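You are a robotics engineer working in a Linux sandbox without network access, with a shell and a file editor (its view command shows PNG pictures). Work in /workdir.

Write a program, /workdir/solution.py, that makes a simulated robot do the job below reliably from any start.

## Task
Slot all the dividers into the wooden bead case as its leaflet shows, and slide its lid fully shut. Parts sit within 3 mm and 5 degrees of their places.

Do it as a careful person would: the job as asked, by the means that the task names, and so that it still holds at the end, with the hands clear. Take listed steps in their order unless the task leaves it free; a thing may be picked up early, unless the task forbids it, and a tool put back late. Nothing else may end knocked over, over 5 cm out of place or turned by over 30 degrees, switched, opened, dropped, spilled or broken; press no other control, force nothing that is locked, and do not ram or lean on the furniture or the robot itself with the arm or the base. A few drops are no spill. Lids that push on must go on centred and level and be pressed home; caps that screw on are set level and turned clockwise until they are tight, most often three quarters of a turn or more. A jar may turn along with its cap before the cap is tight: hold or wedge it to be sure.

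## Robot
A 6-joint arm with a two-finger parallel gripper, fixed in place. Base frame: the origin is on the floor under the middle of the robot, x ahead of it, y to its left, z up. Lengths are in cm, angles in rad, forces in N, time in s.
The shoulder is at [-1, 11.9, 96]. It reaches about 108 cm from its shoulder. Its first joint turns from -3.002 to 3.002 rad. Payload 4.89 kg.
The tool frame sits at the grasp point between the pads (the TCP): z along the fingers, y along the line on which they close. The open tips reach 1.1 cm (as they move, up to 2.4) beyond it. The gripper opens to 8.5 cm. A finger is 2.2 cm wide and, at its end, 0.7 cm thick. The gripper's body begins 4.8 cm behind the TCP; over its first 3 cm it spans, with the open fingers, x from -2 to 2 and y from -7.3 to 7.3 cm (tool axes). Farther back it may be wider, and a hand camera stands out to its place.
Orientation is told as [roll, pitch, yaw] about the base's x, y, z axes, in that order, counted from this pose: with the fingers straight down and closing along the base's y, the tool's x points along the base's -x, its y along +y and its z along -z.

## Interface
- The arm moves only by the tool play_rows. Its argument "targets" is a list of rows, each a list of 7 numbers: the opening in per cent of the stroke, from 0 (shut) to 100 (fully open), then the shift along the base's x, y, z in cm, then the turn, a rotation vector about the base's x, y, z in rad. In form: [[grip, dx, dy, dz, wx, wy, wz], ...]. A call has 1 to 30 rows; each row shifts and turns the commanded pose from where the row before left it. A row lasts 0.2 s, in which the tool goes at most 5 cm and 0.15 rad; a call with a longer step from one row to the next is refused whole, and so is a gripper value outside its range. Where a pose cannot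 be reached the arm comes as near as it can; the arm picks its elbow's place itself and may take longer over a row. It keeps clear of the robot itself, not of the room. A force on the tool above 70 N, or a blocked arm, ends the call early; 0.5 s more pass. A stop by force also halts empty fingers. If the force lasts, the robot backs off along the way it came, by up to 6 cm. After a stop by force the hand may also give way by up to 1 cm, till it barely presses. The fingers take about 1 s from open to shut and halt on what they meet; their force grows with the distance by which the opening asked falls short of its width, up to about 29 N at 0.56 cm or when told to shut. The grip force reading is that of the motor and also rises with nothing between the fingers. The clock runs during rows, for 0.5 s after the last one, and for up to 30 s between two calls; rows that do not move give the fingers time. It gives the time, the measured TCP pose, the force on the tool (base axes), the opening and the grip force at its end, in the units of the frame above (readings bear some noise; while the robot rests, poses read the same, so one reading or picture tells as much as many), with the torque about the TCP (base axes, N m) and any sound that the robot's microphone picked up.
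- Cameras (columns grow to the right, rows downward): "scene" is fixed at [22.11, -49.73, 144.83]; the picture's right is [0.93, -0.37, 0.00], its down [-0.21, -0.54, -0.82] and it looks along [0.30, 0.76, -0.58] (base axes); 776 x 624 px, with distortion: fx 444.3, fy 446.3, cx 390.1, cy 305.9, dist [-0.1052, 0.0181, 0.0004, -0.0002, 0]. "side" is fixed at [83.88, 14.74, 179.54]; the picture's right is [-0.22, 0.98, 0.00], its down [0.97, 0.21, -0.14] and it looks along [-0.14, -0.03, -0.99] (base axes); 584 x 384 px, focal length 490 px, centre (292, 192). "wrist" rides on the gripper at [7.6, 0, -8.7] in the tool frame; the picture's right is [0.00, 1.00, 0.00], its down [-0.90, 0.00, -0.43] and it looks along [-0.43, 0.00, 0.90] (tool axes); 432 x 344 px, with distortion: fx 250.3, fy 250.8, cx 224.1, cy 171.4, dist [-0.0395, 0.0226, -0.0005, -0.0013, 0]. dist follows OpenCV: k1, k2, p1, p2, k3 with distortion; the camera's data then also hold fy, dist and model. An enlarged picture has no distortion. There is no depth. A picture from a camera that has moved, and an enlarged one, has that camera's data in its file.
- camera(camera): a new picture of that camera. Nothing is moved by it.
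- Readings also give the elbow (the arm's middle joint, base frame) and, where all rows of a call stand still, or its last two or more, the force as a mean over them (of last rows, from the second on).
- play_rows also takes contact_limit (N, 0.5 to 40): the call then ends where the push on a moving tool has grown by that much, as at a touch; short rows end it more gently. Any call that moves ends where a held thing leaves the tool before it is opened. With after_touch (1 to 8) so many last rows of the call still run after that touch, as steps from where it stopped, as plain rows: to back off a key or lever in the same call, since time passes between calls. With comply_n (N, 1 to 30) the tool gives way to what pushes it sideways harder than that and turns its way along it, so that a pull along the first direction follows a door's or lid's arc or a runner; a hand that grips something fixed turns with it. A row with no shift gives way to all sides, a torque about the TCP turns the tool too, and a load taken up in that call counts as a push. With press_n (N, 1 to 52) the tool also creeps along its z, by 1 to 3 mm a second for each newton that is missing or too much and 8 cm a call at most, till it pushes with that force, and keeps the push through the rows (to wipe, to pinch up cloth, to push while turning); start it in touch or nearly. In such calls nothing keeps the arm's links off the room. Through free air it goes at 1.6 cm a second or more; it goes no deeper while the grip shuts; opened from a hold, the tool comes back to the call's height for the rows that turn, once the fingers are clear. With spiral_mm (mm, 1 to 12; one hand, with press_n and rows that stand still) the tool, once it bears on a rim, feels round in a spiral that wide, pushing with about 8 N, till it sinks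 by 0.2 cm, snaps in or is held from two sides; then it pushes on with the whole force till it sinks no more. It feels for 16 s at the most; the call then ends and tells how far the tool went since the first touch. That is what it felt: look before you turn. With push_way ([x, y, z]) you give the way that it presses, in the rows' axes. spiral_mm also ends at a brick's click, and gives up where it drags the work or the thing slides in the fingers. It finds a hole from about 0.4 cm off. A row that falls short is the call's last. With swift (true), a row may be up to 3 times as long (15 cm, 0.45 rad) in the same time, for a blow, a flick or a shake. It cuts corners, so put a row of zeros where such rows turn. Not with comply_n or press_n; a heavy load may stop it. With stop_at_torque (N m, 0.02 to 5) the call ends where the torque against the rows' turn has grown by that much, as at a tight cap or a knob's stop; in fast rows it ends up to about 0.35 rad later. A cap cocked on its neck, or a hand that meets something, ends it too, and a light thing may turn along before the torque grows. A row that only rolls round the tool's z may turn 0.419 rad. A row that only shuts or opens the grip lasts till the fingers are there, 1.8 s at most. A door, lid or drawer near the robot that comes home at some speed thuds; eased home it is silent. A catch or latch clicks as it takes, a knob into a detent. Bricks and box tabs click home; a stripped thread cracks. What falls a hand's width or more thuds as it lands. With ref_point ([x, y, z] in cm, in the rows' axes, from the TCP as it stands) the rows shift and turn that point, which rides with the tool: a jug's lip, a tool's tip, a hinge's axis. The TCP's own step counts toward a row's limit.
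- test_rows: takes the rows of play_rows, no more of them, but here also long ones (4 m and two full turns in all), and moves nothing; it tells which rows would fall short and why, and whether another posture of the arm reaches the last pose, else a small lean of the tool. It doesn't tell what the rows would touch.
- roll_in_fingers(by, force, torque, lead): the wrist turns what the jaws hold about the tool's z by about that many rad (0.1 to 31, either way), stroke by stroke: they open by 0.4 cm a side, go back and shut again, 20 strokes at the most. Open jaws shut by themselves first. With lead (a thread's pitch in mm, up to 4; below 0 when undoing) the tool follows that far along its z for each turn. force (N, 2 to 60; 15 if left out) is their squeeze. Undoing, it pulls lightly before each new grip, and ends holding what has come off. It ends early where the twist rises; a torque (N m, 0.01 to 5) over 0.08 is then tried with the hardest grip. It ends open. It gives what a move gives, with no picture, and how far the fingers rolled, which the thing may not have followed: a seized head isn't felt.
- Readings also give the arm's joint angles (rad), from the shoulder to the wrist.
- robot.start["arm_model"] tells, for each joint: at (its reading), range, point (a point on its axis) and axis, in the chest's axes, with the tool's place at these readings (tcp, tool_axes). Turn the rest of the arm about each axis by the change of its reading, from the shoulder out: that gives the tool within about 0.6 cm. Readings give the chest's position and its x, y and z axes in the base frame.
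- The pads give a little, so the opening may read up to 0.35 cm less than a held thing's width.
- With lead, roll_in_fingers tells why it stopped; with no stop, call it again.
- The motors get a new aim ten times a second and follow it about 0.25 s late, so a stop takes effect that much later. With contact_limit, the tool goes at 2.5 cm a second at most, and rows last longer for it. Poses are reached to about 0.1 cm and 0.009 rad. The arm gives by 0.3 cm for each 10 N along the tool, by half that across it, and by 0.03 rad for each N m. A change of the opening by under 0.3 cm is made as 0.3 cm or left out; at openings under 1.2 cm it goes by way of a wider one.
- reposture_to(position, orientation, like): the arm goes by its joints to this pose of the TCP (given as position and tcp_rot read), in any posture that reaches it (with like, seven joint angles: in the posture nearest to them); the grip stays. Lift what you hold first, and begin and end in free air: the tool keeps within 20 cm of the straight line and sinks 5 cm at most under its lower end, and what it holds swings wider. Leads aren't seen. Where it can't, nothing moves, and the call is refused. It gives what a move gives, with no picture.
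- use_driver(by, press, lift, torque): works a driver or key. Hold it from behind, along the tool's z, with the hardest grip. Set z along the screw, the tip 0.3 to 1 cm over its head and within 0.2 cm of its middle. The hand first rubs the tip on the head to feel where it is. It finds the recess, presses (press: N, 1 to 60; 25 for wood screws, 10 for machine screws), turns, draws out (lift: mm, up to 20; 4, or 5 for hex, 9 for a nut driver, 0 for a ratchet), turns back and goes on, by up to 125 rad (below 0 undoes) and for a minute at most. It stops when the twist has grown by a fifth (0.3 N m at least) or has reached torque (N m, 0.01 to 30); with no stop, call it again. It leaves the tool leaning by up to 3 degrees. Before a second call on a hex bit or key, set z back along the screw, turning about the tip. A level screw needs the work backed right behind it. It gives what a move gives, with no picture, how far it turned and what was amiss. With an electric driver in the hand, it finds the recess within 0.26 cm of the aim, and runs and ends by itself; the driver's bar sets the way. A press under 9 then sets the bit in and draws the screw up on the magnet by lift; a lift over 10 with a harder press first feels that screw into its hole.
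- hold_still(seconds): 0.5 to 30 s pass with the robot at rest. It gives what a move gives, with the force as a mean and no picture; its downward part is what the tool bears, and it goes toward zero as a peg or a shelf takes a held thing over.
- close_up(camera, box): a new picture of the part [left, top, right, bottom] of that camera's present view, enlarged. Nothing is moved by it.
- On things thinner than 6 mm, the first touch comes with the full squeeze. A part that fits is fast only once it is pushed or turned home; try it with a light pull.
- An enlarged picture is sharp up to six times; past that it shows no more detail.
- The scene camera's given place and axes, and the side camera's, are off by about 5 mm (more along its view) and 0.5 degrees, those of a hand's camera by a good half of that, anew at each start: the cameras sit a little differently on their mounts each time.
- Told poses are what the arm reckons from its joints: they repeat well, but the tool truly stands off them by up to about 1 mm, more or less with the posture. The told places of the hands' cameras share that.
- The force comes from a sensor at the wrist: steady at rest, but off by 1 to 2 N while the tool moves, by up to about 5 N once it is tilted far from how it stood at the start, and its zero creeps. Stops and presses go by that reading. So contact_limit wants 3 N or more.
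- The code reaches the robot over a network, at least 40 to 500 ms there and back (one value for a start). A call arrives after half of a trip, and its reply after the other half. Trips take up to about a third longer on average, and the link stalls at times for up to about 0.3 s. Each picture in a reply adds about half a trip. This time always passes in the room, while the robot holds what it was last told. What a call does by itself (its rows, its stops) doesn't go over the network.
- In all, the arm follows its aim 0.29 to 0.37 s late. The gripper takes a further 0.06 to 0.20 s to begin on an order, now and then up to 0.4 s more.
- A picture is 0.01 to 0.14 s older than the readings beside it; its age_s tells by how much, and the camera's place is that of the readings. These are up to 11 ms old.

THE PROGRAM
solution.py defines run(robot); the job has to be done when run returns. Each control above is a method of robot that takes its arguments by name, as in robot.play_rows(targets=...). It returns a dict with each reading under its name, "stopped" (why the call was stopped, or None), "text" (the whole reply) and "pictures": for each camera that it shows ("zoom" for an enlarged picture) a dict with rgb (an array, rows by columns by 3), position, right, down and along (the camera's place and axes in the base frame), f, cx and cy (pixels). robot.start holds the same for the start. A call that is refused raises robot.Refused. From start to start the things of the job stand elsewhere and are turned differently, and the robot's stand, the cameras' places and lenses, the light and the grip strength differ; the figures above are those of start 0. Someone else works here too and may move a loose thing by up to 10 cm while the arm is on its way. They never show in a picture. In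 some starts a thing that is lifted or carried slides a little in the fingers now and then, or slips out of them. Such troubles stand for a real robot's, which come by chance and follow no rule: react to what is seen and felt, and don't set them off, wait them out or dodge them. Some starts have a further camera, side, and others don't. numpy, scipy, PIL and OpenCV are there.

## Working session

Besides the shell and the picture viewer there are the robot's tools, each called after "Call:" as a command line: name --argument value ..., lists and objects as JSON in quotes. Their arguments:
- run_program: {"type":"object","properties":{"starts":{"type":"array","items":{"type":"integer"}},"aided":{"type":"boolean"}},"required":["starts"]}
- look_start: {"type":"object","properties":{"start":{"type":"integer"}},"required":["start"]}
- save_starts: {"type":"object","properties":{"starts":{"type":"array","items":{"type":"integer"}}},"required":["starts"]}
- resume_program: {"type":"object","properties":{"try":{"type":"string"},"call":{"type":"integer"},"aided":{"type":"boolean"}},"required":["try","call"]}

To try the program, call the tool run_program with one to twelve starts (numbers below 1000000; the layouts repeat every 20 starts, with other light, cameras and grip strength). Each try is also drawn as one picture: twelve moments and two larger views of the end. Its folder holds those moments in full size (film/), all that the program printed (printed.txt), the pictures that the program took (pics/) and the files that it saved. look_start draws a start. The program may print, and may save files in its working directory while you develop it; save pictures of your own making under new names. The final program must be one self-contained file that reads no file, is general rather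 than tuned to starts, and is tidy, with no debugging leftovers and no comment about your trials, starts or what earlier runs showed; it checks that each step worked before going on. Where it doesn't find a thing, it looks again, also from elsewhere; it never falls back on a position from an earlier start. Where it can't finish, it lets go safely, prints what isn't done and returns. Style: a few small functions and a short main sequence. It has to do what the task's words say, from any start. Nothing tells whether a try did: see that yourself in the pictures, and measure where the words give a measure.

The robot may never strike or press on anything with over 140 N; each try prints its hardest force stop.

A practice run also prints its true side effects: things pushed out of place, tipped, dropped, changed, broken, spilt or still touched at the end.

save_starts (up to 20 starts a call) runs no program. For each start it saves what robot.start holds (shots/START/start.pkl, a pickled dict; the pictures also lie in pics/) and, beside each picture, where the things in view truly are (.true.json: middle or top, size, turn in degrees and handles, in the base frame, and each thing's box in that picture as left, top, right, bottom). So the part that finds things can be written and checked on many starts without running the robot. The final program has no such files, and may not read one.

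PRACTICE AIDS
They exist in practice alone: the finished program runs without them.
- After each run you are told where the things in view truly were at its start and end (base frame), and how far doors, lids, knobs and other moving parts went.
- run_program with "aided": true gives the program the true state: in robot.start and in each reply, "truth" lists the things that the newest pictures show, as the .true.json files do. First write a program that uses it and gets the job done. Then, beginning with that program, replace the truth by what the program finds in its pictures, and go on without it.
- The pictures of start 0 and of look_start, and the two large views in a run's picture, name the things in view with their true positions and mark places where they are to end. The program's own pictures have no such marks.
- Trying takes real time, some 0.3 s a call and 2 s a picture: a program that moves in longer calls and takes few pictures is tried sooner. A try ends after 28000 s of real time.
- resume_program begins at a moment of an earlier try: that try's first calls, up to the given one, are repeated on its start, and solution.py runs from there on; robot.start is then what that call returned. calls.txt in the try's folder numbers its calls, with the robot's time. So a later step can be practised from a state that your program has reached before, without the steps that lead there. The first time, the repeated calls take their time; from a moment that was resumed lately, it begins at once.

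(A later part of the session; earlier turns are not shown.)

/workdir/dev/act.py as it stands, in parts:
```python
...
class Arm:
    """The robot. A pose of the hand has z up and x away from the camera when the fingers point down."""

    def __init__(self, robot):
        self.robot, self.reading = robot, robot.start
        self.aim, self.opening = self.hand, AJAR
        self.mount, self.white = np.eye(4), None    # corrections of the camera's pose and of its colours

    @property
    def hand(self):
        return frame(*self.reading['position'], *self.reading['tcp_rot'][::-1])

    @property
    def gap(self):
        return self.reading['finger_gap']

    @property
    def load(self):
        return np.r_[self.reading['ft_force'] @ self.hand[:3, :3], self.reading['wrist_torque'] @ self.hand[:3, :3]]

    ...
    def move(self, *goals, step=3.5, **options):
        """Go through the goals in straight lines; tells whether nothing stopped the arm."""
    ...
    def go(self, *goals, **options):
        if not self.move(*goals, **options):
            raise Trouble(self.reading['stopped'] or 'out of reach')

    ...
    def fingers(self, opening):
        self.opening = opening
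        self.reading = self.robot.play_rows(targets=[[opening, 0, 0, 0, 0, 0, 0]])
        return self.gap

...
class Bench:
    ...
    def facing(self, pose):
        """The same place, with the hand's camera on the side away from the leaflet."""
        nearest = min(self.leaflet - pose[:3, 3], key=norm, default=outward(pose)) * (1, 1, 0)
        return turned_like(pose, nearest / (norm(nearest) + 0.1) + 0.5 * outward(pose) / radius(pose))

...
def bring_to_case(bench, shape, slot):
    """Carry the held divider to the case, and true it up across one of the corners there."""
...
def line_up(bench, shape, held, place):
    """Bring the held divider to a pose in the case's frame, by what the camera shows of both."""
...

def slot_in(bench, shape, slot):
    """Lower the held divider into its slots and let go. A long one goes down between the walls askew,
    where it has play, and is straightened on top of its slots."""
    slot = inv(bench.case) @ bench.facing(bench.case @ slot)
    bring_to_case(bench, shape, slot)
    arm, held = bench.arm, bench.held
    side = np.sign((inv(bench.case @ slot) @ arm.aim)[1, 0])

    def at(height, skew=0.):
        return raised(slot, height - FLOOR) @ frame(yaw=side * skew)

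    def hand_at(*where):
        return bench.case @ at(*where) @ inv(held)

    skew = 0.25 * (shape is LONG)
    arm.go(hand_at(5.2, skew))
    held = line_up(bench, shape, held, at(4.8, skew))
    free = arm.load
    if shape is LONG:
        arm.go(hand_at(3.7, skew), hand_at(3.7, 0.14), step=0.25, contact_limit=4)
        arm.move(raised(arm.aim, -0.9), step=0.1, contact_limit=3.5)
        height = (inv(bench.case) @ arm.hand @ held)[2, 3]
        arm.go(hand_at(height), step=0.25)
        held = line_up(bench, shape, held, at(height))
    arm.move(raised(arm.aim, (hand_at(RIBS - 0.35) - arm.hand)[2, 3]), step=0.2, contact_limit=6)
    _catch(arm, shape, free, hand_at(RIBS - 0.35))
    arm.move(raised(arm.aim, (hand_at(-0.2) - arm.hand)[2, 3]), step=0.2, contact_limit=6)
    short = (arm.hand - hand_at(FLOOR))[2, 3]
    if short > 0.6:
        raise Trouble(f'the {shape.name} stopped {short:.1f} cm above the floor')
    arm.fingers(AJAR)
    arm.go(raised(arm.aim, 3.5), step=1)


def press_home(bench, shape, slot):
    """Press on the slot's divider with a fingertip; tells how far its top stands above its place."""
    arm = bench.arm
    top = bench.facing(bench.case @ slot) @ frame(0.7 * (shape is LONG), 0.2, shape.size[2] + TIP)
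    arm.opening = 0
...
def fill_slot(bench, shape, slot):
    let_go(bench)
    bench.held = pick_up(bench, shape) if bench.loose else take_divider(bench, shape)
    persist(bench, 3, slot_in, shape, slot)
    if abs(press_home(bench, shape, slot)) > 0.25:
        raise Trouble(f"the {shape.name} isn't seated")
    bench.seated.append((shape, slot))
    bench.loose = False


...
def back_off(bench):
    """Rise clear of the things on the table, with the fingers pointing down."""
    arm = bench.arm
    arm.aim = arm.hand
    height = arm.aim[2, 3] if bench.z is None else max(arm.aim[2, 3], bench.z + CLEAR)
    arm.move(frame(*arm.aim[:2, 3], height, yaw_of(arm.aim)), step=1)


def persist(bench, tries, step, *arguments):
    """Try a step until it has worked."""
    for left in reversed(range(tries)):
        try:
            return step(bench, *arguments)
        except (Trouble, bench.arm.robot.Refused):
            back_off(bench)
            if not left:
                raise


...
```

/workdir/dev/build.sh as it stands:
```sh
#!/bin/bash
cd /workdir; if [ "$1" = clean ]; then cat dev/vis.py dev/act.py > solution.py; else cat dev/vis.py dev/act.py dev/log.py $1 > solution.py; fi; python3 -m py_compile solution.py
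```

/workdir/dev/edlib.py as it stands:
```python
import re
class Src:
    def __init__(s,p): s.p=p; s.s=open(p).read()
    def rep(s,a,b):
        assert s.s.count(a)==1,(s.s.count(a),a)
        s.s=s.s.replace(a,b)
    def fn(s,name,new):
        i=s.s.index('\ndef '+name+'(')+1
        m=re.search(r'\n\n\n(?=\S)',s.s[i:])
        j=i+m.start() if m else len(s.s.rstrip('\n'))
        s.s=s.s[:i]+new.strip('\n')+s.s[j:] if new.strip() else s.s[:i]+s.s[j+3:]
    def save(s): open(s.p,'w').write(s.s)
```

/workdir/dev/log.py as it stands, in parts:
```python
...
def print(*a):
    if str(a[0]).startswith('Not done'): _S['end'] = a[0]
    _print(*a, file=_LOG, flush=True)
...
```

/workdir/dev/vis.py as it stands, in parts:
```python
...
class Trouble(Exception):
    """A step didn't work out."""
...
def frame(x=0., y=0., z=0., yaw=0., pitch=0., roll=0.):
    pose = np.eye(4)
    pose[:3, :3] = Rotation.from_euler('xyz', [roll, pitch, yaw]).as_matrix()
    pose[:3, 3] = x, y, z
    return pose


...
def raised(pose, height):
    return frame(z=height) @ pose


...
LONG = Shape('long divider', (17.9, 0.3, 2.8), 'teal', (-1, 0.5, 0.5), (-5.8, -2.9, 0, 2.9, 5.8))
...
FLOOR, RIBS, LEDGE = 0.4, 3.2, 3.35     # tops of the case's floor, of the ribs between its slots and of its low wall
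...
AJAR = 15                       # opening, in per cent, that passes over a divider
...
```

```bash
cd /workdir && grep -h "^CATCH " runs/036*/log.txt | grep "INJ None" | sort | cut -c1-120; echo; for f in runs/036*/log.txt; do grep -A3 "^CATCH .*INJ (" $f | grep -E "^CATCH|camera" | sed -E 's/np.float64//g; s/CASE.*[0-9] [0-9]+ HELD/HELD/; s/divider//g' | paste - - - | cut -c1-260; done | sort
```

```text
CATCH long divider [-0.0, 0.71, -0.6, -0.14, -0.01, -0.02] short -0.04  INJ None
CATCH long divider [-0.05, 0.23, -0.5, -0.02, 0.0, -0.0] short 0.04  INJ None
CATCH long divider [-0.09, -0.41, -0.7, 0.09, -0.03, 0.02] short -0.04  INJ None
CATCH long divider [-0.11, 0.82, -0.8, -0.12, 0.0, -0.01] short -0.04  INJ None
CATCH long divider [-0.21, 0.2, -0.2, -0.04, -0.03, 0.01] short -0.03  INJ None
CATCH long divider [-0.29, -1.61, 0.31, 0.17, -0.06, -0.02] short -0.04  INJ None
CATCH long divider [-1.14, -0.28, -0.1, -0.03, -0.15, -0.03] short 0.02  INJ None
CATCH long divider [0.0, -0.14, -0.1, 0.03, -0.02, 0.01] short -0.08  INJ None
CATCH long divider [0.18, 0.05, -0.5, -0.01, 0.02, 0.0] short 0.02  INJ None
CATCH long divider [0.33, -0.62, 0.5, 0.09, 0.04, 0.0] short -0.03  INJ None
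CATCH long divider [0.35, -0.61, 0.1, 0.1, 0.05, -0.0] short -0.01  INJ None
CATCH long divider [0.56, 0.04, 0.2, 0.04, 0.11, -0.01] short 0.05  INJ None
CATCH short divider [-0.0, 0.0, -0.1, 0.0, -0.01, 0.01] short 0.05  INJ None
CATCH short divider [-0.26, 0.32, 0.0, -0.06, -0.06, -0.01] short 0.06  INJ None
CATCH short divider [-0.29, 0.13, 0.7, -0.02, -0.03, 0.01] short 0.04  INJ None
CATCH short divider [-0.29, 1.28, 0.8, -0.04, -0.1, 0.05] short -0.04  INJ None
CATCH short divider [-0.37, -0.47, -0.2, 0.05, -0.04, -0.03] short 0.08  INJ None
CATCH short divider [-0.59, 2.2, 3.81, 0.02, -0.16, 0.11] short 0.11  INJ None
CATCH short divider [-0.72, -0.35, -0.6, 0.02, -0.08, -0.01] short -0.04  INJ None
CATCH short divider [0.07, -1.42, -0.19, 0.16, 0.02, -0.01] short 0.07  INJ None
CATCH short divider [0.07, 0.19, 0.7, 0.06, -0.0, 0.04] short -0.07  INJ None
CATCH short divider [0.1, -0.01, 0.4, 0.01, 0.02, 0.01] short 0.01  INJ None
CATCH short divider [0.1, 0.0, 0.4, 0.06, -0.02, 0.03] short 0.06  INJ None
CATCH short divider [0.2, -0.84, -0.4, 0.12, 0.03, -0.0] short 0.0  INJ None
CATCH short divider [0.24, -0.2, 0.1, 0.04, 0.04, -0.01] short 0.02  INJ None
CATCH short divider [0.24, 0.87, 0.1, -0.13, 0.02, 0.0] short -0.04  INJ None
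CATCH short divider [0.25, -0.43, -0.2, 0.06, 0.03, 0.01] short -0.0  INJ None
CATCH short divider [0.3, -0.87, 0.9, 0.14, 0.01, 0.02] short 0.05  INJ None
CATCH short divider [0.32, 0.38, 0.6, -0.05, 0.0, 0.0] short 0.01  INJ None
CATCH short divider [0.45, 0.41, 0.6, -0.06, 0.07, 0.03] short -0.0  INJ None
CATCH short divider [0.45, 0.73, 0.4, 0.03, -0.03, 0.03] short 0.09  INJ None
CATCH short divider [0.5, -0.5, -0.1, 0.05, 0.04, 0.0] short 0.04  INJ None
CATCH short divider [0.6, -0.04, 0.21, 0.01, 0.08, 0.0] short 0.06  INJ None
CATCH short divider [0.61, 0.02, 0.2, -0.0, 0.08, 0.03] short -0.0  INJ None
CATCH short divider [0.63, -1.14, 1.01, 0.02, 0.09, 0.04] short 0.02  INJ None
CATCH short divider [0.69, -0.15, 0.11, 0.02, 0.11, -0.0] short 0.07  INJ None
CATCH short divider [0.7, 0.01, 0.3, 0.04, 0.03, 0.01] short 0.02  INJ None
CATCH short divider [0.79, -0.18, 0.01, 0.01, 0.12, 0.01] short -0.06  INJ None
CATCH short divider [0.89, 0.16, 0.9, 0.02, -0.02, -0.01] short 0.08  INJ None
CATCH short divider [1.04, 0.37, -0.11, -0.01, 0.12, 0.02] short -0.01  INJ None
CATCH short divider [1.25, -0.1, 0.72, 0.02, 0.17, 0.0] short 0.04  INJ None
CATCH short divider [1.31, -0.31, -0.9, 0.04, 0.09, 0.01] short 0.01  INJ None

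CATCH long  [-0.17, 1.45, 3.6, -0.07, 0.07, -0.23] short 0.19  INJ (0.02, (1.3))	CATCH+ long  [0.11, 0.13, 0.5, -0.06, 0.01, -0.06] short -0.21 	  118 camera  HELD long  [1.45, -0.06, -1.57] yaw -143.0 tilt 0
CATCH long  [-0.26, -0.95, 0.2, 0.13, -0.11, -0.09] short -0.0  INJ (0.07, (1.14))	CATCH+ long  [0.12, -1.1, 0.1, 0.13, -0.05, -0.08] short -0.21 	  60 camera  HELD long  [1.42, -0.04, -1.57] yaw -144.0 tilt 0
CATCH long  [-0.97, 0.55, -0.29, -0.0, -0.15, 0.1] short -0.0  INJ (0.06, (-0.84))	CATCH+ long  [-0.45, -0.36, -0.59, 0.07, -0.1, 0.07] short -0.18 	  100 camera  HELD long  [1.24, -0.02, -1.89] yaw -13.0 tilt 0
CATCH long  [0.14, -1.0, 2.8, 0.02, -0.11, 0.05] short 0.08  INJ (-0.06, (-0.64))	CATCH+ long  [0.01, -0.28, 2.3, -0.01, -0.1, 0.06] short -0.18 	  59 camera  HELD long  [1.19, -0.02, -1.66] yaw 96.0 tilt 3
CATCH long  [0.16, 0.24, -0.5, 0.02, -0.03, -0.07] short -0.03  INJ (0.02, (0.98))	CATCH+ long  [0.06, 0.14, -0.3, 0.01, -0.0, -0.09] short -0.25 	  111 camera  HELD long  [1.49, 0.09, -1.47] yaw -87.0 tilt 0
CATCH long  [0.31, -0.5, -0.8, 0.03, 0.05, -0.02] short 0.0  INJ (0.07, (0.66))	CATCH+ long  [0.0, -0.1, -0.5, -0.0, 0.02, 0.0] short -0.25 	  64 camera  HELD long  [1.4, 0.01, -1.52] yaw 180.0 tilt 0
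CATCH long  [0.45, 0.19, -0.41, 0.03, 0.09, 0.05] short -0.06  INJ (-0.05, (-0.46))	CATCH+ long  [0.85, 0.18, 0.49, -0.0, 0.14, 0.03] short -0.25 	  58 camera  HELD long  [1.43, 0.06, -1.46] yaw -87.0 tilt 0
CATCH long  [0.66, -0.77, 3.5, 0.08, 0.14, 0.05] short 0.21  INJ (-0.01, (-1.16))	CATCH+ long  [0.64, -0.97, 4.2, 0.03, 0.15, 0.05] short -0.06 	  117 camera  HELD long  [1.44, -0.02, -1.84] yaw 96.0 tilt 3
CATCH long  [0.77, -0.19, -0.11, -0.02, 0.1, -0.03] short 0.06  INJ (-0.03, (1.18))	CATCH+ long  [-0.02, 0.42, 0.2, -0.01, 0.02, -0.08] short -0.22 	  119 camera  HELD long  [1.39, -0.02, -1.75] yaw -180.0 tilt 0
CATCH short  [-0.09, -1.14, 0.1, 0.15, 0.09, 0.04] short 0.31 stopped INJ (-0.03, (-1.97))	CATCH+ short  [0.17, -1.22, 3.71, 0.1, 0.21, 0.08] short 0.29 	  267 camera  HELD long  [2.18, 0.05, -4.28] yaw 21.0 tilt 0 HELD long  [-1.59, -0.08, -4.3] yaw 21.0 tilt
CATCH short  [-0.1, 0.01, 1.9, 0.07, 0.0, -0.14] short 0.09  INJ (-0.06, (0.84))	CATCH+ short  [-0.75, -1.12, 0.99, 0.07, -0.1, -0.1] short -0.26 	  313 camera  HELD short  [0.34, 0.01, -1.57] yaw -173.0 tilt 0
CATCH short  [-0.19, -0.46, 0.8, -0.01, -0.06, -0.11] short 0.12  INJ (0.03, (1.18))	CATCH+ short  [-0.58, 0.68, -0.4, -0.12, -0.08, -0.12] short -0.2 	  183 camera  HELD short  [0.37, 0.07, -1.63] yaw -68.0 tilt 0
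CATCH short  [-0.21, -0.1, 1.8, 0.01, 0.06, 0.01] short 0.32 stopped INJ (-0.07, (1.47))	CATCH+ short  [1.28, 0.65, 5.31, 0.06, 0.31, -0.02] short 0.29 	  176 camera  HELD short  [0.22, 0.01, -1.52] yaw -88.0 tilt 0
CATCH short  [-0.25, 0.97, 0.3, -0.13, -0.05, 0.01] short 0.31 stopped INJ (0.02, (1.97))	CATCH+ short  [0.02, -0.06, 5.8, -0.12, -0.42, -0.03] short 0.28 	  219 camera  HELD short  [0.41, -0.0, -1.62] yaw 128.0 tilt 1
CATCH short  [-0.36, -0.48, 0.2, 0.07, -0.07, -0.01] short 0.31 stopped INJ (-0.07, (-1.52))	CATCH+ short  [-1.52, -1.08, 3.71, 0.1, -0.3, -0.05] short 0.22 	  363 camera  HELD long  [2.19, 0.23, -4.23] yaw -142.0 tilt 0 HELD long  [-1.51, 0.12, -4.19] yaw -14
CATCH short  [-0.4, 0.84, 3.5, -0.07, -0.09, -0.03] short 0.2  INJ (0.06, (1.92))	CATCH+ short  [0.76, 2.14, 5.59, 0.07, -0.12, -0.11] short -0.0 	  171 camera  HELD short  [0.36, -0.02, -1.31] yaw -175.0 tilt 2
CATCH short  [-0.57, -0.56, 1.0, 0.01, -0.06, -0.07] short -0.0  INJ (0.07, (1.15))	CATCH+ short  [-0.52, 0.3, 0.8, -0.05, -0.08, -0.11] short -0.2 	  320 camera  HELD short  [0.42, -0.01, -1.56] yaw 129.0 tilt 0
CATCH short  [-1.06, 0.21, 3.3, 0.03, -0.16, -0.02] short 0.2  INJ (0.04, (1.75))	CATCH+ short  [-1.16, 0.12, 4.21, 0.04, -0.19, -0.04] short -0.07 	  214 camera  HELD short  [0.41, -0.08, -1.41] yaw -175.0 tilt 4
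CATCH short  [-1.14, 0.29, 4.5, -0.04, -0.16, 0.02] short 0.26  INJ (-0.05, (1.38))	CATCH+ short  [-0.85, 2.28, 5.19, 0.08, -0.23, -0.06] short 0.04 	  270 camera  HELD short  [0.34, 0.06, -1.53] yaw -172.0 tilt 3
CATCH short  [-1.14, 0.52, 4.41, 0.07, -0.25, 0.04] short 0.32  INJ (-0.03, (-1.97))	CATCH+ short  [-2.54, -1.15, 6.42, 0.06, -0.25, 0.02] short 0.12 	  311 camera  HELD long  [2.09, 0.25, -4.32] yaw -14.0 tilt 0 HELD long  [-1.69, 0.02, -4.3] yaw -14.0 tilt 0
CATCH short  [-2.17, -0.14, 4.22, -0.05, -0.25, 0.02] short 0.25  INJ (-0.06, (-1.34))	CATCH+ short  [-2.04, 0.15, 4.22, -0.08, -0.26, 0.04] short -0.0 	  168 camera  HELD short  [0.3, -0.02, -1.72] yaw -175.0 tilt 3
CATCH short  [0.05, -0.71, 0.3, 0.13, -0.03, -0.07] short 0.07  INJ (-0.01, (0.79))	CATCH+ short  [0.19, -0.21, 0.8, 0.02, -0.0, -0.12] short -0.2 	  329 camera  HELD long  [-1.37, 0.01, -3.73] yaw -87.0 tilt 0 HELD long  [2.43, -0.04, -3.74] yaw -87.0 tilt 0 
CATCH short  [0.06, -0.61, 2.6, -0.01, 0.04, 0.23] short 0.05  INJ (-0.0, (-1.47))	CATCH+ short  [0.6, 0.47, 0.2, -0.04, 0.06, 0.12] short -0.29 	  218 camera  HELD short  [0.22, -0.01, -1.52] yaw 75.0 tilt 0
CATCH short  [0.12, 0.02, 2.3, 0.04, 0.05, -0.15] short 0.19  INJ (-0.07, (1.65))	CATCH+ short  [0.59, 0.43, 0.3, 0.08, 0.07, -0.06] short -0.22 	  271 camera  HELD short  [0.38, 0.01, -1.55] yaw 128.0 tilt 0
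CATCH short  [0.16, -0.47, -0.0, 0.07, -0.0, -0.01] short 0.33 stopped INJ (-0.04, (-1.73))	CATCH+ short  [-1.16, -1.36, 4.41, 0.01, -0.24, -0.01] short 0.32 	  174 camera  HELD short  [0.42, 0.02, -1.5] yaw 125.0 tilt 0
CATCH short  [0.18, 1.28, -24.89, 0.09, 0.02, -0.08] short 2.2 stopped INJ (-0.05, (-0.7))	CATCH+ short  [-0.51, 2.11, -21.17, 0.09, -0.11, -0.17] short 2.14 	  276 camera  HELD short  [0.49, -0.01, -3.23] yaw -92.0 tilt 9
CATCH short  [0.2, 0.24, 2.2, 0.08, -0.06, 0.08] short 0.08  INJ (-0.04, (-1.13))	CATCH+ short  [-0.09, 0.04, 1.8, 0.05, -0.02, 0.14] short -0.17 	  225 camera  HELD short  [0.34, 0.02, -1.49] yaw -69.0 tilt 0
CATCH short  [0.41, -0.76, 0.8, -0.01, 0.09, -0.07] short 0.05  INJ (-0.04, (0.96))	CATCH+ short  [0.22, 0.18, 0.5, -0.02, 0.07, -0.06] short -0.19 	  218 camera  HELD short  [0.49, 0.06, -1.61] yaw -173.0 tilt 0
CATCH short  [0.52, 0.83, 2.9, -0.02, 0.11, -0.1] short 0.17  INJ (-0.01, (1.63))	CATCH+ short  [0.18, 0.55, 0.5, -0.09, 0.01, -0.08] short -0.14 	  265 camera  HELD short  [0.3, -0.04, -1.93] yaw 77.0 tilt 0
CATCH short  [0.78, 0.93, 5.4, 0.06, 0.0, 0.12] short 0.21  INJ (0.04, (-1.42))	CATCH+ short  [0.1, -0.09, 1.1, 0.01, 0.0, 0.09] short -0.21 	  223 camera  HELD short  [0.35, -0.07, -1.61] yaw -91.0 tilt 0
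CATCH short  [1.2, 1.45, 4.21, 0.01, 0.19, -0.06] short 0.23  INJ (-0.01, (1.35))	CATCH+ short  [-0.29, -0.12, 0.2, 0.01, -0.09, -0.02] short -0.18 	  364 camera  HELD short  [0.33, -0.07, -1.48] yaw -93.0 tilt 0
CATCH short  [1.45, -1.08, 1.1, -0.02, 0.19, 0.07] short -0.05  INJ (-0.03, (-1.39))	CATCH+ short  [1.1, -0.05, 0.5, -0.06, 0.11, 0.13] short -0.25 	  285 camera  HELD short  [0.41, -0.0, -1.44] yaw 3.0 tilt 0
```

```bash
cd /workdir && f=$(grep -l -- "-24.89" runs/036*/log.txt); echo $f; n=$(grep -n -- "-24.89" $f | cut -d: -f1); sed -n "$((n-42)),$((n+30))p" $f | cut -c1-250
```

```text
runs/036_start274/log.txt
    fit short divider [61.13, 31.08, 74.55] [84.8, 0.0, 0.0] d [0.82, -0.2, 0.0] [0.8, 0.0, 0.0] share 1.00 n [39, 6, 11] err 0.130
    fit short divider [61.25, 31.07, 74.57] [84.9, 0.1, -7.4] d [0.82, -0.14, 0.0] [0.9, 0.0, -0.0] share 0.60 n [22, 6, 5] err 0.496
    fit short divider [61.07, 30.26, 74.5] [80.6, 0.4, 7.4] d [-0.0, -0.41, 0.0] [-3.4, 0.0, 0.0] share 0.27 n [11, 0, 6] err 0.760
    fit short divider [61.13, 31.07, 74.55] [84.8, 0.0, 0.0] d [0.24, -0.0, 0.0] [0.0, 0.0, 0.0] share 1.00 n [39, 6, 11] err 0.122
  249 t422.6 n1 [61.1, 30.71, 80.56] [0.0, 0.001, 1.482] F [0.2, -0.3, 0.3] gap 1.28 
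  250 t424.7 n7 [61.13, 30.72, 77.55] [0.0, 0.001, 1.482] F [0.3, 0.1, 0.5] gap 1.28 
  251 t426.3 n1 [61.13, 30.73, 77.55] [0.0, 0.001, 1.482] F [0.3, -0.1, 0.6] gap 0.29 
  252 t428.1 n5 [61.08, 30.68, 79.59] [0.0, 0.001, 1.482] F [0.2, -0.1, -0.4] gap 0.29 
< take_divider [0.34, 0.0, -3.0] [0.0, 0.0, 0.0]
> slot_in short divider
  253 t431.5 n13 [58.81, 10.94, 84.34] [0.0, 0.004, 1.557] F [0.5, 0.2, 0.0] gap 0.29 
MOVED divider rack [0.0, 0.0, 0.0, 0.2, 0.0] since 248
  254 camera  CASE [61.8, 11.2] -1.0 0 HELD short divider [-0.23, 0.01, -1.54] yaw -91.0 tilt 0
    fit case [61.82, 11.21, 73.95] [-1.1, 0.0, 0.0] d [0.08, -0.02, 0.0] [-0.2, 0.0, 0.0] share 0.93 n [60, 100, 22] err 0.160
> true_up short divider
  255 t433.9 n7 [55.44, 14.16, 83.68] [0.002, 0.005, 0.768] F [0.1, -0.2, 0.3] gap 0.29 
  256 t436.5 n12 [55.51, 14.15, 81.12] [0.003, 0.003, 0.77] F [0.4, 0.1, 1.7] gap 0.29 stopped in row 10: the force on the tool changed b
  257 camera  CASE [61.8, 11.2] -1.0 0 HELD short divider [-0.18, -0.04, -1.52] yaw -136.0 tilt 0
    fit short divider [55.38, 14.08, 78.15] [44.1, 0.0, 0.2] d [-0.07, 0.03, 0.0] [-0.0, 0.0, 0.0] share 1.00 n [24, 6, 22] err 0.093
  258 t437.8 n1 [55.5, 14.15, 81.12] [0.003, 0.005, 0.77] F [0.3, 0.0, 0.4] gap 1.28 
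  259 t439.0 n2 [55.08, 13.82, 81.13] [-0.006, 0.002, 0.77] F [0.2, 0.0, 0.0] gap 1.28 
  260 t440.6 n1 [55.07, 13.83, 81.13] [-0.007, 0.001, 0.77] F [0.1, -0.2, 0.1] gap 0.29 
  261 t441.5 n1 [55.35, 14.01, 83.77] [-0.005, 0.002, 0.761] F [0.1, 0.0, 0.0] gap 0.29 
  262 t444.0 n12 [55.39, 14.04, 81.14] [-0.005, 0.002, 0.761] F [0.3, 0.2, 1.2] gap 0.29 stopped in row 9: the force on the tool changed by
  263 camera  CASE [61.8, 11.2] -1.0 0 HELD short divider [0.34, -0.09, -1.54] yaw -136.0 tilt 0
    fit short divider [55.68, 14.31, 78.15] [43.6, -0.0, -0.3] d [-0.05, 0.01, 0.0] [-0.0, 0.0, -0.0] share 1.00 n [20, 6, 22] err 0.118
  264 t445.3 n2 [55.36, 14.03, 82.16] [-0.005, 0.002, 0.761] F [0.4, 0.0, -0.1] gap 0.29 
< true_up [0.4, 0.01, -2.99] [-0.0, -0.1, 0.0]
  265 camera  CASE [61.8, 11.2] -1.0 0 HELD short divider [0.29, -0.03, -1.56] yaw -136.0 tilt 0
    fit short divider [55.64, 14.29, 79.17] [43.6, -0.0, -0.3] d [-0.06, 0.0, 0.0] [-0.0, 0.0, 0.0] share 0.96 n [19, 6, 21] err 0.164
NOTCH short divider [2.6999999999999997] 0.0
  266 t447.7 n7 [58.84, 10.93, 82.16] [0.005, 0.0, 1.557] F [-1.2, -0.1, 2.3] gap 0.36 
  267 camera  CASE [61.8, 11.2] -1.0 0 HELD short divider [0.47, 0.13, -3.26] yaw -92.0 tilt 11
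    fit short divider [58.78, 11.37, 79.17] [89.2, -0.1, 0.3] d [0.04, 0.04, 0.0] [-0.0, 0.0, 0.0] share 0.73 n [9, 6, 20] err 0.340
    fit case [61.79, 11.21, 73.95] [-1.1, 0.0, 0.0] d [-0.03, 0.0, 0.0] [0.1, 0.0, 0.0] share 0.78 n [35, 79, 12] err 0.289
  268 t448.8 n1 [58.91, 10.91, 82.14] [0.007, -0.002, 1.557] F [-2.4, 0.3, 10.2] gap 0.32 
  269 t449.8 n1 [58.93, 10.87, 82.12] [-0.003, -0.004, 1.559] F [-1.9, 0.9, 14.6] gap 0.32 
  270 t450.8 n1 [59.05, 10.81, 82.08] [-0.003, -0.004, 1.557] F [-1.0, 0.5, 20.4] gap 0.36 
  271 t451.8 n1 [59.05, 10.8, 82.07] [-0.007, -0.003, 1.553] F [0.4, -1.1, 22.9] gap 0.36 
  272 t452.7 n1 [59.02, 10.81, 82.04] [-0.009, 0.0, 1.554] F [1.0, -2.0, 27.4] gap 0.36 
  273 t453.7 n1 [59.09, 10.83, 82.03] [-0.007, 0.0, 1.548] F [0.6, -0.9, 26.7] gap 0.36 
  274 t455.0 n12 [59.15, 10.82, 81.99] [-0.008, -0.005, 1.548] F [-0.5, -0.7, 1.8] gap 0.32 stopped in row 3: the force on the tool changed by
CATCH short divider [0.18, 1.28, -24.89, 0.09, 0.02, -0.08] short 2.2 stopped INJ (-0.05, np.float64(-0.7))
  275 t456.2 n2 [59.14, 10.79, 81.93] [-0.011, -0.007, 1.546] F [-1.4, -1.4, 5.5] gap 0.32 
CATCH+ short divider [-0.51, 2.11, -21.17, 0.09, -0.11, -0.17] short 2.14 
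  276 camera  CASE [61.8, 11.2] -1.0 0 HELD short divider [0.49, -0.01, -3.23] yaw -92.0 tilt 9
! TROUBLE in slot_in injected
  277 t457.9 n3 [59.21, 10.82, 84.27] [0.003, 0.007, 1.546] F [-0.1, 0.2, -0.1] gap 0.32 
> slot_in short divider
  278 t459.1 n2 [58.98, 10.91, 84.13] [0.002, 0.007, 1.555] F [0.1, 0.4, 0.0] gap 0.32 
  279 camera  CASE [61.8, 11.2] -1.0 0 HELD short divider [0.51, -0.02, -3.23] yaw -91.0 tilt 8
    fit case [61.8, 11.22, 73.95] [-1.1, 0.0, 0.0] d [0.01, 0.01, 0.0] [-0.1, 0.0, 0.0] share 0.89 n [52, 100, 22] err 0.188
> true_up short divider
  280 t461.5 n7 [55.5, 14.08, 83.55] [0.002, 0.012, 0.771] F [1.9, -1.3, 1.3] gap 0.32 
  281 t463.2 n12 [55.53, 14.15, 82.39] [0.003, 0.011, 0.771] F [1.4, -0.3, 1.7] gap 0.29 stopped in row 6: the force on the tool changed by
  282 camera  CASE [60.7, 11.6] -4.0 0 HELD short divider [0.54, -0.02, -3.18] yaw -136.0 tilt 6
    fit short divider [56.05, 14.69, 78.15] [44.2, 0.0, 0.2] d [0.29, 0.01, -0.0] [-0.0, 0.0, -0.0] share 0.96 n [22, 6, 22] err 0.184
  283 t464.8 n1 [55.41, 14.15, 82.39] [0.003, 0.011, 0.763] F [0.3, 0.3, 0.5] gap 1.28 
  284 t466.1 n3 [55.62, 14.36, 81.18] [-0.002, 0.0, 0.763] F [0.1, -0.3, 0.2] gap 1.28 
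  285 t467.5 n1 [55.71, 14.44, 81.19] [-0.002, -0.002, 0.765] F [0.8, -0.3, 0.6] gap 0.29 
  286 t468.5 n1 [55.29, 14.05, 83.79] [-0.002, -0.002, 0.763] F [0.0, 0.3, 0.1] gap 0.0 
  287 t468.9 n12 [55.3, 14.05, 83.78] [-0.002, 0.0, 0.763] F [0.4, 0.0, 0.1] gap 0.0 stopped in row 1: the held thing left the tool; th
  288 camera  CASE [60.5, 11.6] -4.0 0
! TROUBLE in true_up the short divider has slipped out of the fingers
  289 t470.1 n1 [55.3, 14.06, 84.49] [-0.002, -0.002, 0.763] F [0.2, 0.6, 0.0] gap 0.0 
> slot_in short divider
! TROUBLE in slot_in the short divider isn't held as it should be
  290 t471.1 n1 [55.3, 14.06, 84.5] [-0.002, 0.0, 0.763] F [0.2, 0.6, -0.2] gap 0.0 
  291 t472.0 n1 [55.3, 14.06, 84.5] [0.007, 0.002, 0.763] F [0.3, 0.1, -0.2] gap 0.0 
> fill_slot short divider
> pick_up short divider
> find_loose short divider
  292 t475.6 n14 [55.29, 14.06, 98.91] [0.005, 0.0, 0.0] F [-0.1, 0.1, 0.6] gap 0.0 
```

```bash
cd /workdir && python3 - <<'E'
import sys; sys.path.insert(0,'dev')
from edlib import Src
a=Src('dev/act.py')
a.rep("""    @property
    def load(self):
        return np.r_[self.reading['ft_force'] @ self.hand[:3, :3], self.reading['wrist_torque'] @ self.hand[:3, :3]]
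""","""    @property
    def upward_force(self):
        return self.reading['ft_force'][2]
""")
a.fn('slot_in','''
def slot_in(bench, shape, slot):
    """Lower the held divider into its slots and let go. A long one goes down between the walls askew,
    where it has play, and is straightened on top of its slots. One that is pushed on with an end caught would jam."""
    slot = inv(bench.case) @ bench.facing(bench.case @ slot)
    bring_to_case(bench, shape, slot)
    arm, held = bench.arm, bench.held
    side = np.sign((inv(bench.case @ slot) @ arm.aim)[1, 0])

    def at(height, skew=0.):
        return raised(slot, height - FLOOR) @ frame(yaw=side * skew)

    def hand_at(*where):
        return bench.case @ at(*where) @ inv(held)

    def lower_to(height):
        return arm.move(raised(arm.aim, (hand_at(height) - arm.hand)[2, 3]), step=0.2, contact_limit=6)

    skew = 0.25 * (shape is LONG)
    arm.go(raised(arm.aim, 1.5), hand_at(6.7, skew))
    arm.go(hand_at(4.8, skew), step=0.4, contact_limit=4)
    held = line_up(bench, shape, held, at(4.8, skew))
    unloaded = arm.upward_force
    if shape is LONG:
        arm.go(hand_at(3.7, skew), hand_at(3.7, 0.14), step=0.25, contact_limit=4)
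        arm.move(raised(arm.aim, -0.9), step=0.1, contact_limit=3.5)
        height = (inv(bench.case) @ arm.hand @ held)[2, 3]
        arm.go(hand_at(height), step=0.25)
        held = line_up(bench, shape, held, at(height))
    if not lower_to(RIBS - 0.5) or arm.upward_force > unloaded + 1.4:
        raise Trouble(f'the {shape.name} has caught on top of its slots')
    lower_to(-0.2)
    short = (arm.hand - hand_at(FLOOR))[2, 3]
    if short > 0.6:
        raise Trouble(f'the {shape.name} stopped {short:.1f} cm above the floor')
    arm.fingers(AJAR)
    arm.go(raised(arm.aim, 3.5), step=1)
''')
a.rep("persist(bench, 3, slot_in, shape, slot)","persist(bench, 4, slot_in, shape, slot)")
a.rep("""        except (Trouble, bench.arm.robot.Refused):
            back_off(bench)
            if not left:
                raise
""","""        except (Trouble, bench.arm.robot.Refused) as trouble:
            back_off(bench)
            if not left:
                raise
            print(f'Trying again: {trouble}')
""")
a.save()
E
awk 'length>120{print FILENAME": "FNR}' dev/vis.py dev/act.py; sed -n '/^def bring_to_case/,/^def line_up/p' dev/act.py; dev/build.sh
```

```text
def bring_to_case(bench, shape, slot):
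    """Carry the held divider to the case, and true it up across one of the corners there."""
    arm = bench.arm
    if bench.held is None or not arm.holds:
        raise Trouble(f"the {shape.name} isn't held as it should be")
    over_slot = raised(slot @ inv(GRIP[shape]), 7)
    bench.travel(bench.case @ over_slot)
    if not track_case(bench, arm.look()):
        find_case(bench)
        bench.travel(bench.case @ over_slot)
    corners = [bench.case @ frame(side * 9.45, 6.3, CASE.size[2], -side * np.pi / 4) for side in (1, -1)]
    rests = [bench.facing(corner @ frame(y=-0.39 * shape.size[0])) for corner in corners]
    rest = max(rests, key=lambda pose: pose[:3, 0] @ (bench.case @ slot)[:3, 0])
    held, bench.held = bench.held, None
    held = true_up(arm, shape, rest, held)
    check_notches(arm, shape, held)
    bench.held = held


def line_up(bench, shape, held, place):
```

Call:
run_program --starts '[276,277,278,279,280,281,282,283,284,285]'

```text
start 276: the program ran to its end; ended at 691 s after 355 calls; force stops 0; side effects: none; picture: runs/037_start276/film.png
truly, at the start (base frame, cm): wooden bead case middle [66.7, 8.6, 76.1], turned -3.0 degrees; long divider middle [59.6, 28.9, 76.0], turned -101.0 degrees; long divider middle [68.5, 27.1, 76.0], turned -101.0 degrees; short divider middle [53.8, 30.1, 76.0], turned -101.0 degrees; short divider middle [56.7, 29.5, 76.0], turned -101.0 degrees; short divider middle [62.6, 28.3, 76.0], turned -101.0 degrees; short divider middle [65.5, 27.7, 76.0], turned -101.0 degrees; short divider middle [71.4, 26.5, 76.0], turned -101.0 degrees; sliding lid middle [60.0, -15.3, 74.9], turned 111.0 degrees; divider rack middle [62.6, 28.3, 74.8], turned -101.0 degrees
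truly, at the end (base frame, cm): wooden bead case middle [66.9, 8.9, 76.1], turned -4.0 degrees; long divider middle [67.0, 10.8, 75.8], turned 176.0 degrees; long divider middle [66.7, 7.0, 75.8], turned 176.0 degrees; short divider middle [61.1, 9.3, 75.8], turned -94.0 degrees; short divider middle [72.7, 8.5, 75.8], turned -94.0 degrees; short divider middle [64.0, 9.1, 75.8], turned -94.0 degrees; short divider middle [69.8, 8.7, 75.8], turned -94.0 degrees; short divider middle [66.9, 8.9, 75.8], turned -94.0 degrees; sliding lid middle [66.9, 8.6, 78.2], turned -4.0 degrees; case leaflet middle [88.4, 9.2, 88.9], turned -88.0 degrees; divider rack middle [62.8, 28.2, 74.8], turned -102.0 degrees; sample stand middle [77.1, -30.5, 82.3], turned -70.0 degrees
FINISHED
0 troubles

start 277: the program ran to its end; ended at 648 s after 322 calls; force stops 0; side effects: none; picture: runs/037_start277/film.png
truly, at the start (base frame, cm): wooden bead case middle [60.9, 1.3, 76.1], turned -69.0 degrees; long divider middle [54.1, 31.3, 76.0], turned -61.0 degrees; long divider middle [62.0, 35.7, 76.0], turned -61.0 degrees; short divider middle [48.9, 28.4, 76.0], turned -61.0 degrees; short divider middle [51.5, 29.8, 76.0], turned -61.0 degrees; short divider middle [56.7, 32.8, 76.0], turned -61.0 degrees; short divider middle [59.4, 34.2, 76.0], turned -61.0 degrees; short divider middle [64.6, 37.2, 76.0], turned -61.0 degrees; sliding lid middle [54.7, -25.2, 74.9], turned 73.0 degrees; divider rack middle [56.7, 32.8, 74.8], turned -61.0 degrees; case leaflet middle [83.2, 17.3, 88.9], turned -92.0 degrees
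truly, at the end (base frame, cm): wooden bead case middle [61.5, 1.4, 76.1], turned -70.0 degrees; long divider middle [63.3, 2.0, 75.8], turned -70.0 degrees; long divider middle [59.7, 0.7, 75.8], turned -70.0 degrees; short divider middle [59.5, 6.8, 75.8], turned 20.0 degrees; short divider middle [63.5, -4.1, 75.8], turned 20.0 degrees; short divider middle [60.5, 4.1, 75.8], turned 20.0 degrees; short divider middle [62.5, -1.4, 75.8], turned 20.0 degrees; short divider middle [61.5, 1.4, 75.8], turned 20.0 degrees; sliding lid middle [61.2, 1.3, 78.2], turned -70.0 degrees; case leaflet middle [83.2, 17.3, 88.9], turned -92.0 degrees; sample stand middle [72.1, -30.5, 82.3], turned -70.0 degrees; divider rack middle [56.9, 32.8, 74.8], turned -61.0 degrees; pink melon bead middle [55.1, -41.0, 75.8], turned -90.0 degrees; gold spacer bead middle [60.3, -41.0, 75.4], turned -90.0 degrees; purple round bead middle [65.5, -41.0, 75.7], turned -90.0 degrees; pin board middle [62.9, -41.0, 74.7], turned -90.0 degrees
FINISHED
0 troubles

start 278: the program ran to its end; ended at 730 s after 374 calls; force stops 0; side effects: none; picture: runs/037_start278/film.png
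truly, at the start (base frame, cm): wooden bead case middle [69.7, -2.4, 76.1], turned 133.0 degrees; long divider middle [69.6, 25.2, 76.0], turned -83.0 degrees; long divider middle [78.5, 26.3, 76.0], turned -83.0 degrees; short divider middle [63.6, 24.4, 76.0], turned -83.0 degrees; short divider middle [66.6, 24.8, 76.0], turned -83.0 degrees; short divider middle [72.6, 25.6, 76.0], turned -83.0 degrees; short divider middle [75.5, 25.9, 76.0], turned -83.0 degrees; short divider middle [81.5, 26.7, 76.0], turned -83.0 degrees; sliding lid middle [68.0, -31.6, 74.9], turned -81.0 degrees; divider rack middle [72.6, 25.6, 74.8], turned -83.0 degrees; case leaflet middle [92.2, 0.5, 88.9], turned -90.0 degrees
truly, at the end (base frame, cm): wooden bead case middle [67.8, -2.8, 76.1], turned 160.0 degrees; long divider middle [67.1, -4.6, 75.8], turned -20.0 degrees; long divider middle [68.4, -1.0, 75.8], turned -20.0 degrees; short divider middle [73.2, -4.8, 75.8], turned 70.0 degrees; short divider middle [62.3, -0.8, 75.8], turned 70.0 degrees; short divider middle [70.5, -3.8, 75.8], turned 70.0 degrees; short divider middle [65.0, -1.9, 75.8], turned 70.0 degrees; short divider middle [67.7, -2.8, 75.8], turned 70.0 degrees; sliding lid middle [67.9, -2.6, 78.2], turned 160.0 degrees; case leaflet middle [92.2, 0.5, 88.9], turned -90.0 degrees; divider rack middle [72.3, 25.5, 74.8], turned -84.0 degrees
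FINISHED
4 troubles

start 279: the program ran to its end; ended at 731 s after 376 calls; force stops 0; side effects: none; picture: runs/037_start279/film.png
truly, at the start (base frame, cm): wooden bead case middle [79.3, 10.5, 76.1], turned -20.0 degrees; long divider middle [82.7, 31.4, 76.0], turned -92.0 degrees; long divider middle [91.7, 31.2, 76.0], turned -92.0 degrees; short divider middle [76.7, 31.6, 76.0], turned -92.0 degrees; short divider middle [79.7, 31.5, 76.0], turned -92.0 degrees; short divider middle [85.7, 31.3, 76.0], turned -92.0 degrees; short divider middle [88.7, 31.2, 76.0], turned -92.0 degrees; short divider middle [94.7, 31.1, 76.0], turned -92.0 degrees; sliding lid middle [85.3, -7.3, 74.9], turned 1.0 degrees
truly, at the end (base frame, cm): wooden bead case middle [79.4, 10.8, 76.1], turned -22.0 degrees; long divider middle [80.1, 12.6, 75.8], turned 158.0 degrees; long divider middle [78.7, 9.1, 75.8], turned 158.0 degrees; short divider middle [74.0, 12.9, 75.8], turned -112.0 degrees; short divider middle [84.8, 8.7, 75.8], turned -112.0 degrees; short divider middle [76.7, 11.9, 75.8], turned -112.0 degrees; short divider middle [82.1, 9.8, 75.8], turned -112.0 degrees; short divider middle [79.4, 10.8, 75.8], turned -112.0 degrees; sliding lid middle [79.3, 10.6, 78.2], turned -22.0 degrees; case leaflet middle [104.1, 10.0, 88.9], turned -90.0 degrees; divider rack middle [84.8, 31.4, 74.8], turned -92.0 degrees; sample stand middle [92.1, -30.5, 82.3], turned -70.0 degrees
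FINISHED
1 troubles

start 280: the program ran to its end; ended at 724 s after 348 calls; force stops 0; side effects: none; picture: runs/037_start280/film.png
truly, at the start (base frame, cm): wooden bead case middle [75.5, 5.5, 76.1], turned 88.0 degrees; long divider middle [84.1, 29.2, 76.0], turned -108.0 degrees; long divider middle [92.7, 26.4, 76.0], turned -108.0 degrees; short divider middle [78.4, 31.0, 76.0], turned -108.0 degrees; short divider middle [81.2, 30.1, 76.0], turned -108.0 degrees; short divider middle [86.9, 28.3, 76.0], turned -108.0 degrees; short divider middle [89.8, 27.4, 76.0], turned -108.0 degrees; short divider middle [95.5, 25.5, 76.0], turned -108.0 degrees; sliding lid middle [72.4, -14.7, 74.9], turned -5.0 degrees
truly, at the end (base frame, cm): wooden bead case middle [66.6, 5.6, 76.1], turned 88.0 degrees; long divider middle [64.7, 5.7, 75.8], turned 88.0 degrees; long divider middle [68.5, 5.5, 75.8], turned 88.0 degrees; short divider middle [66.5, -0.2, 75.8], turned -2.0 degrees; short divider middle [66.8, 11.4, 75.8], turned -2.0 degrees; short divider middle [66.6, 2.7, 75.8], turned -2.0 degrees; short divider middle [66.7, 8.5, 75.8], turned -2.0 degrees; short divider middle [66.6, 5.6, 75.8], turned -1.0 degrees; sliding lid middle [66.9, 5.6, 78.2], turned 88.0 degrees; case leaflet middle [95.1, -5.2, 88.9], turned -88.0 degrees; divider rack middle [84.4, 29.1, 74.8], turned -107.0 degrees
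FINISHED
0 troubles

start 281: the program ran to its end; ended at 691 s after 341 calls; force stops 0; side effects: none; picture: runs/037_start281/film.png
truly, at the start (base frame, cm): wooden bead case middle [71.6, 14.8, 76.1], turned -157.0 degrees; long divider middle [70.9, 39.8, 76.0], turned -80.0 degrees; long divider middle [79.7, 41.4, 76.0], turned -80.0 degrees; short divider middle [64.9, 38.7, 76.0], turned -80.0 degrees; short divider middle [67.9, 39.3, 76.0], turned -80.0 degrees; short divider middle [73.8, 40.3, 76.0], turned -80.0 degrees; short divider middle [76.8, 40.9, 76.0], turned -80.0 degrees; short divider middle [82.7, 41.9, 76.0], turned -80.0 degrees; sliding lid middle [71.7, -8.5, 74.9], turned -77.0 degrees
truly, at the end (base frame, cm): wooden bead case middle [71.7, 14.4, 76.1], turned -157.0 degrees; long divider middle [72.5, 12.7, 75.8], turned 23.0 degrees; long divider middle [71.0, 16.2, 75.8], turned 23.0 degrees; short divider middle [77.1, 16.7, 75.8], turned -67.0 degrees; short divider middle [66.4, 12.1, 75.8], turned -67.0 degrees; short divider middle [74.4, 15.6, 75.8], turned -67.0 degrees; short divider middle [69.1, 13.2, 75.8], turned -67.0 degrees; short divider middle [71.7, 14.4, 75.8], turned -67.0 degrees; sliding lid middle [71.6, 14.7, 78.2], turned -157.0 degrees; case leaflet middle [95.3, 12.7, 88.9], turned -94.0 degrees; divider rack middle [73.5, 40.3, 74.8], turned -80.0 degrees
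FINISHED
0 troubles

start 282: the program ran to its end; ended at 681 s after 371 calls; force stops 0; side effects: none; picture: runs/037_start282/film.png
truly, at the start (base frame, cm): wooden bead case middle [67.0, 9.6, 76.1], turned 144.0 degrees; long divider middle [70.9, 33.2, 76.0], turned -95.0 degrees; long divider middle [79.9, 32.4, 76.0], turned -95.0 degrees; short divider middle [65.0, 33.7, 76.0], turned -95.0 degrees; short divider middle [67.9, 33.4, 76.0], turned -95.0 degrees; short divider middle [73.9, 32.9, 76.0], turned -95.0 degrees; short divider middle [76.9, 32.7, 76.0], turned -95.0 degrees; short divider middle [82.9, 32.2, 76.0], turned -95.0 degrees; sliding lid middle [78.7, -14.0, 74.9], turned -81.0 degrees; divider rack middle [73.9, 32.9, 74.8], turned -95.0 degrees
truly, at the end (base frame, cm): wooden bead case middle [69.4, 11.7, 76.1], turned 157.0 degrees; long divider middle [68.6, 10.0, 75.8], turned 156.0 degrees; long divider middle [70.1, 13.5, 75.8], turned 156.0 degrees; short divider middle [74.7, 9.4, 75.8], turned -113.0 degrees; short divider middle [64.0, 14.0, 75.8], turned -114.0 degrees; short divider middle [72.1, 10.6, 75.8], turned -113.0 degrees; short divider middle [66.7, 12.9, 75.8], turned -114.0 degrees; short divider middle [69.3, 11.7, 75.8], turned -114.0 degrees; sliding lid middle [69.5, 12.0, 78.2], turned 157.0 degrees; case leaflet middle [93.4, 10.1, 88.9], turned -90.0 degrees; divider rack middle [73.7, 32.9, 74.8], turned -95.0 degrees
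FINISHED
1 troubles

start 283: the program ran to its end; ended at 678 s after 343 calls; force stops 0; side effects: none; picture: runs/037_start283/film.png
truly, at the start (base frame, cm): wooden bead case middle [73.9, -2.0, 76.1], turned 93.0 degrees; long divider middle [61.2, 32.0, 76.0], turned -81.0 degrees; long divider middle [70.1, 33.4, 76.0], turned -81.0 degrees; short divider middle [55.3, 31.1, 76.0], turned -81.0 degrees; short divider middle [58.3, 31.6, 76.0], turned -81.0 degrees; short divider middle [64.2, 32.5, 76.0], turned -81.0 degrees; short divider middle [67.2, 32.9, 76.0], turned -81.0 degrees; short divider middle [73.1, 33.8, 76.0], turned -81.0 degrees; sliding lid middle [56.9, -16.1, 74.9], turned 100.0 degrees; divider rack middle [64.2, 32.5, 74.8], turned -81.0 degrees
truly, at the end (base frame, cm): wooden bead case middle [65.6, 1.5, 76.1], turned 164.0 degrees; long divider middle [65.1, -0.3, 75.8], turned 164.0 degrees; long divider middle [66.2, 3.3, 75.8], turned -16.0 degrees; short divider middle [71.2, -0.1, 75.8], turned -106.0 degrees; short divider middle [60.0, 3.1, 75.8], turned -106.0 degrees; short divider middle [68.4, 0.7, 75.8], turned 74.0 degrees; short divider middle [62.8, 2.3, 75.8], turned 74.0 degrees; short divider middle [65.6, 1.4, 75.8], turned 74.0 degrees; sliding lid middle [65.7, 1.7, 78.2], turned 164.0 degrees; case leaflet middle [89.2, 10.0, 88.9], turned -90.0 degrees; divider rack middle [64.1, 32.5, 74.8], turned -82.0 degrees; sample stand middle [77.1, -30.5, 82.3], turned -70.0 degrees
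FINISHED
0 troubles

start 284: the program ran to its end; ended at 673 s after 353 calls; force stops 0; side effects: none; picture: runs/037_start284/film.png
truly, at the start (base frame, cm): wooden bead case middle [74.6, 4.0, 76.1], turned -123.0 degrees; long divider middle [70.4, 28.4, 76.0], turned -101.0 degrees; long divider middle [79.2, 26.7, 76.0], turned -101.0 degrees; short divider middle [64.5, 29.5, 76.0], turned -101.0 degrees; short divider middle [67.4, 28.9, 76.0], turned -101.0 degrees; short divider middle [73.3, 27.8, 76.0], turned -101.0 degrees; short divider middle [76.3, 27.2, 76.0], turned -101.0 degrees; short divider middle [82.1, 26.1, 76.0], turned -101.0 degrees; sliding lid middle [74.5, -18.6, 74.9], turned 17.0 degrees; pink melon bead middle [70.1, -46.0, 75.8], turned -90.0 degrees; gold spacer bead middle [75.3, -46.0, 75.4], turned -90.0 degrees; sample stand middle [87.1, -35.5, 82.3], turned -70.0 degrees; pin board middle [77.9, -46.0, 74.7], turned -90.0 degrees; purple round bead middle [80.5, -46.0, 75.7], turned -90.0 degrees; case leaflet middle [96.3, -5.7, 88.9], turned -89.0 degrees
truly, at the end (base frame, cm): wooden bead case middle [75.1, 3.8, 76.1], turned -123.0 degrees; long divider middle [76.7, 2.8, 75.8], turned 57.0 degrees; long divider middle [73.5, 4.8, 75.8], turned 57.0 degrees; short divider middle [78.2, 8.6, 75.8], turned 147.0 degrees; short divider middle [71.9, -1.1, 75.8], turned -33.0 degrees; short divider middle [76.6, 6.2, 75.8], turned -33.0 degrees; short divider middle [73.5, 1.4, 75.8], turned -33.0 degrees; short divider middle [75.1, 3.8, 75.8], turned -33.0 degrees; sliding lid middle [74.9, 3.9, 78.2], turned -123.0 degrees; case leaflet middle [96.3, -5.7, 88.9], turned -89.0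 degrees; divider rack middle [73.7, 27.7, 74.8], turned -101.0 degrees
FINISHED
4 troubles

start 285: the program ran to its end; ended at 1124 s after 521 calls; force stops 0; side effects: none; picture: runs/037_start285/film.png
truly, at the start (base frame, cm): wooden bead case middle [71.6, 0.1, 76.1], turned 96.0 degrees; long divider middle [74.9, 30.4, 76.0], turned -90.0 degrees; long divider middle [83.9, 30.4, 76.0], turned -90.0 degrees; short divider middle [68.9, 30.4, 76.0], turned -90.0 degrees; short divider middle [71.9, 30.4, 76.0], turned -90.0 degrees; short divider middle [77.9, 30.4, 76.0], turned -90.0 degrees; short divider middle [80.9, 30.4, 76.0], turned -90.0 degrees; short divider middle [86.9, 30.4, 76.0], turned -90.0 degrees; sliding lid middle [71.9, -23.5, 74.9], turned 108.0 degrees; pink melon bead middle [70.1, -46.0, 75.8], turned -90.0 degrees; gold spacer bead middle [75.3, -46.0, 75.4], turned -90.0 degrees
truly, at the end (base frame, cm): wooden bead case middle [68.9, 0.2, 76.1], turned 83.0 degrees; long divider middle [67.1, 0.5, 75.8], turned -97.0 degrees; long divider middle [70.8, 0.0, 75.8], turned -97.0 degrees; short divider middle [68.2, -5.5, 75.8], turned -7.0 degrees; short divider middle [69.7, 6.0, 75.8], turned -7.0 degrees; short divider middle [68.6, -2.6, 75.8], turned -7.0 degrees; short divider middle [69.3, 3.1, 75.8], turned -7.0 degrees; short divider middle [68.9, 0.2, 75.8], turned -8.0 degrees; sliding lid middle [69.2, 0.2, 78.2], turned 83.0 degrees; case leaflet middle [96.8, 1.9, 88.9], turned -97.0 degrees; divider rack middle [77.6, 30.4, 74.8], turned -90.0 degrees; sample stand middle [87.1, -35.5, 82.3], turned -70.0 degrees
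FINISHED
15 troubles
```

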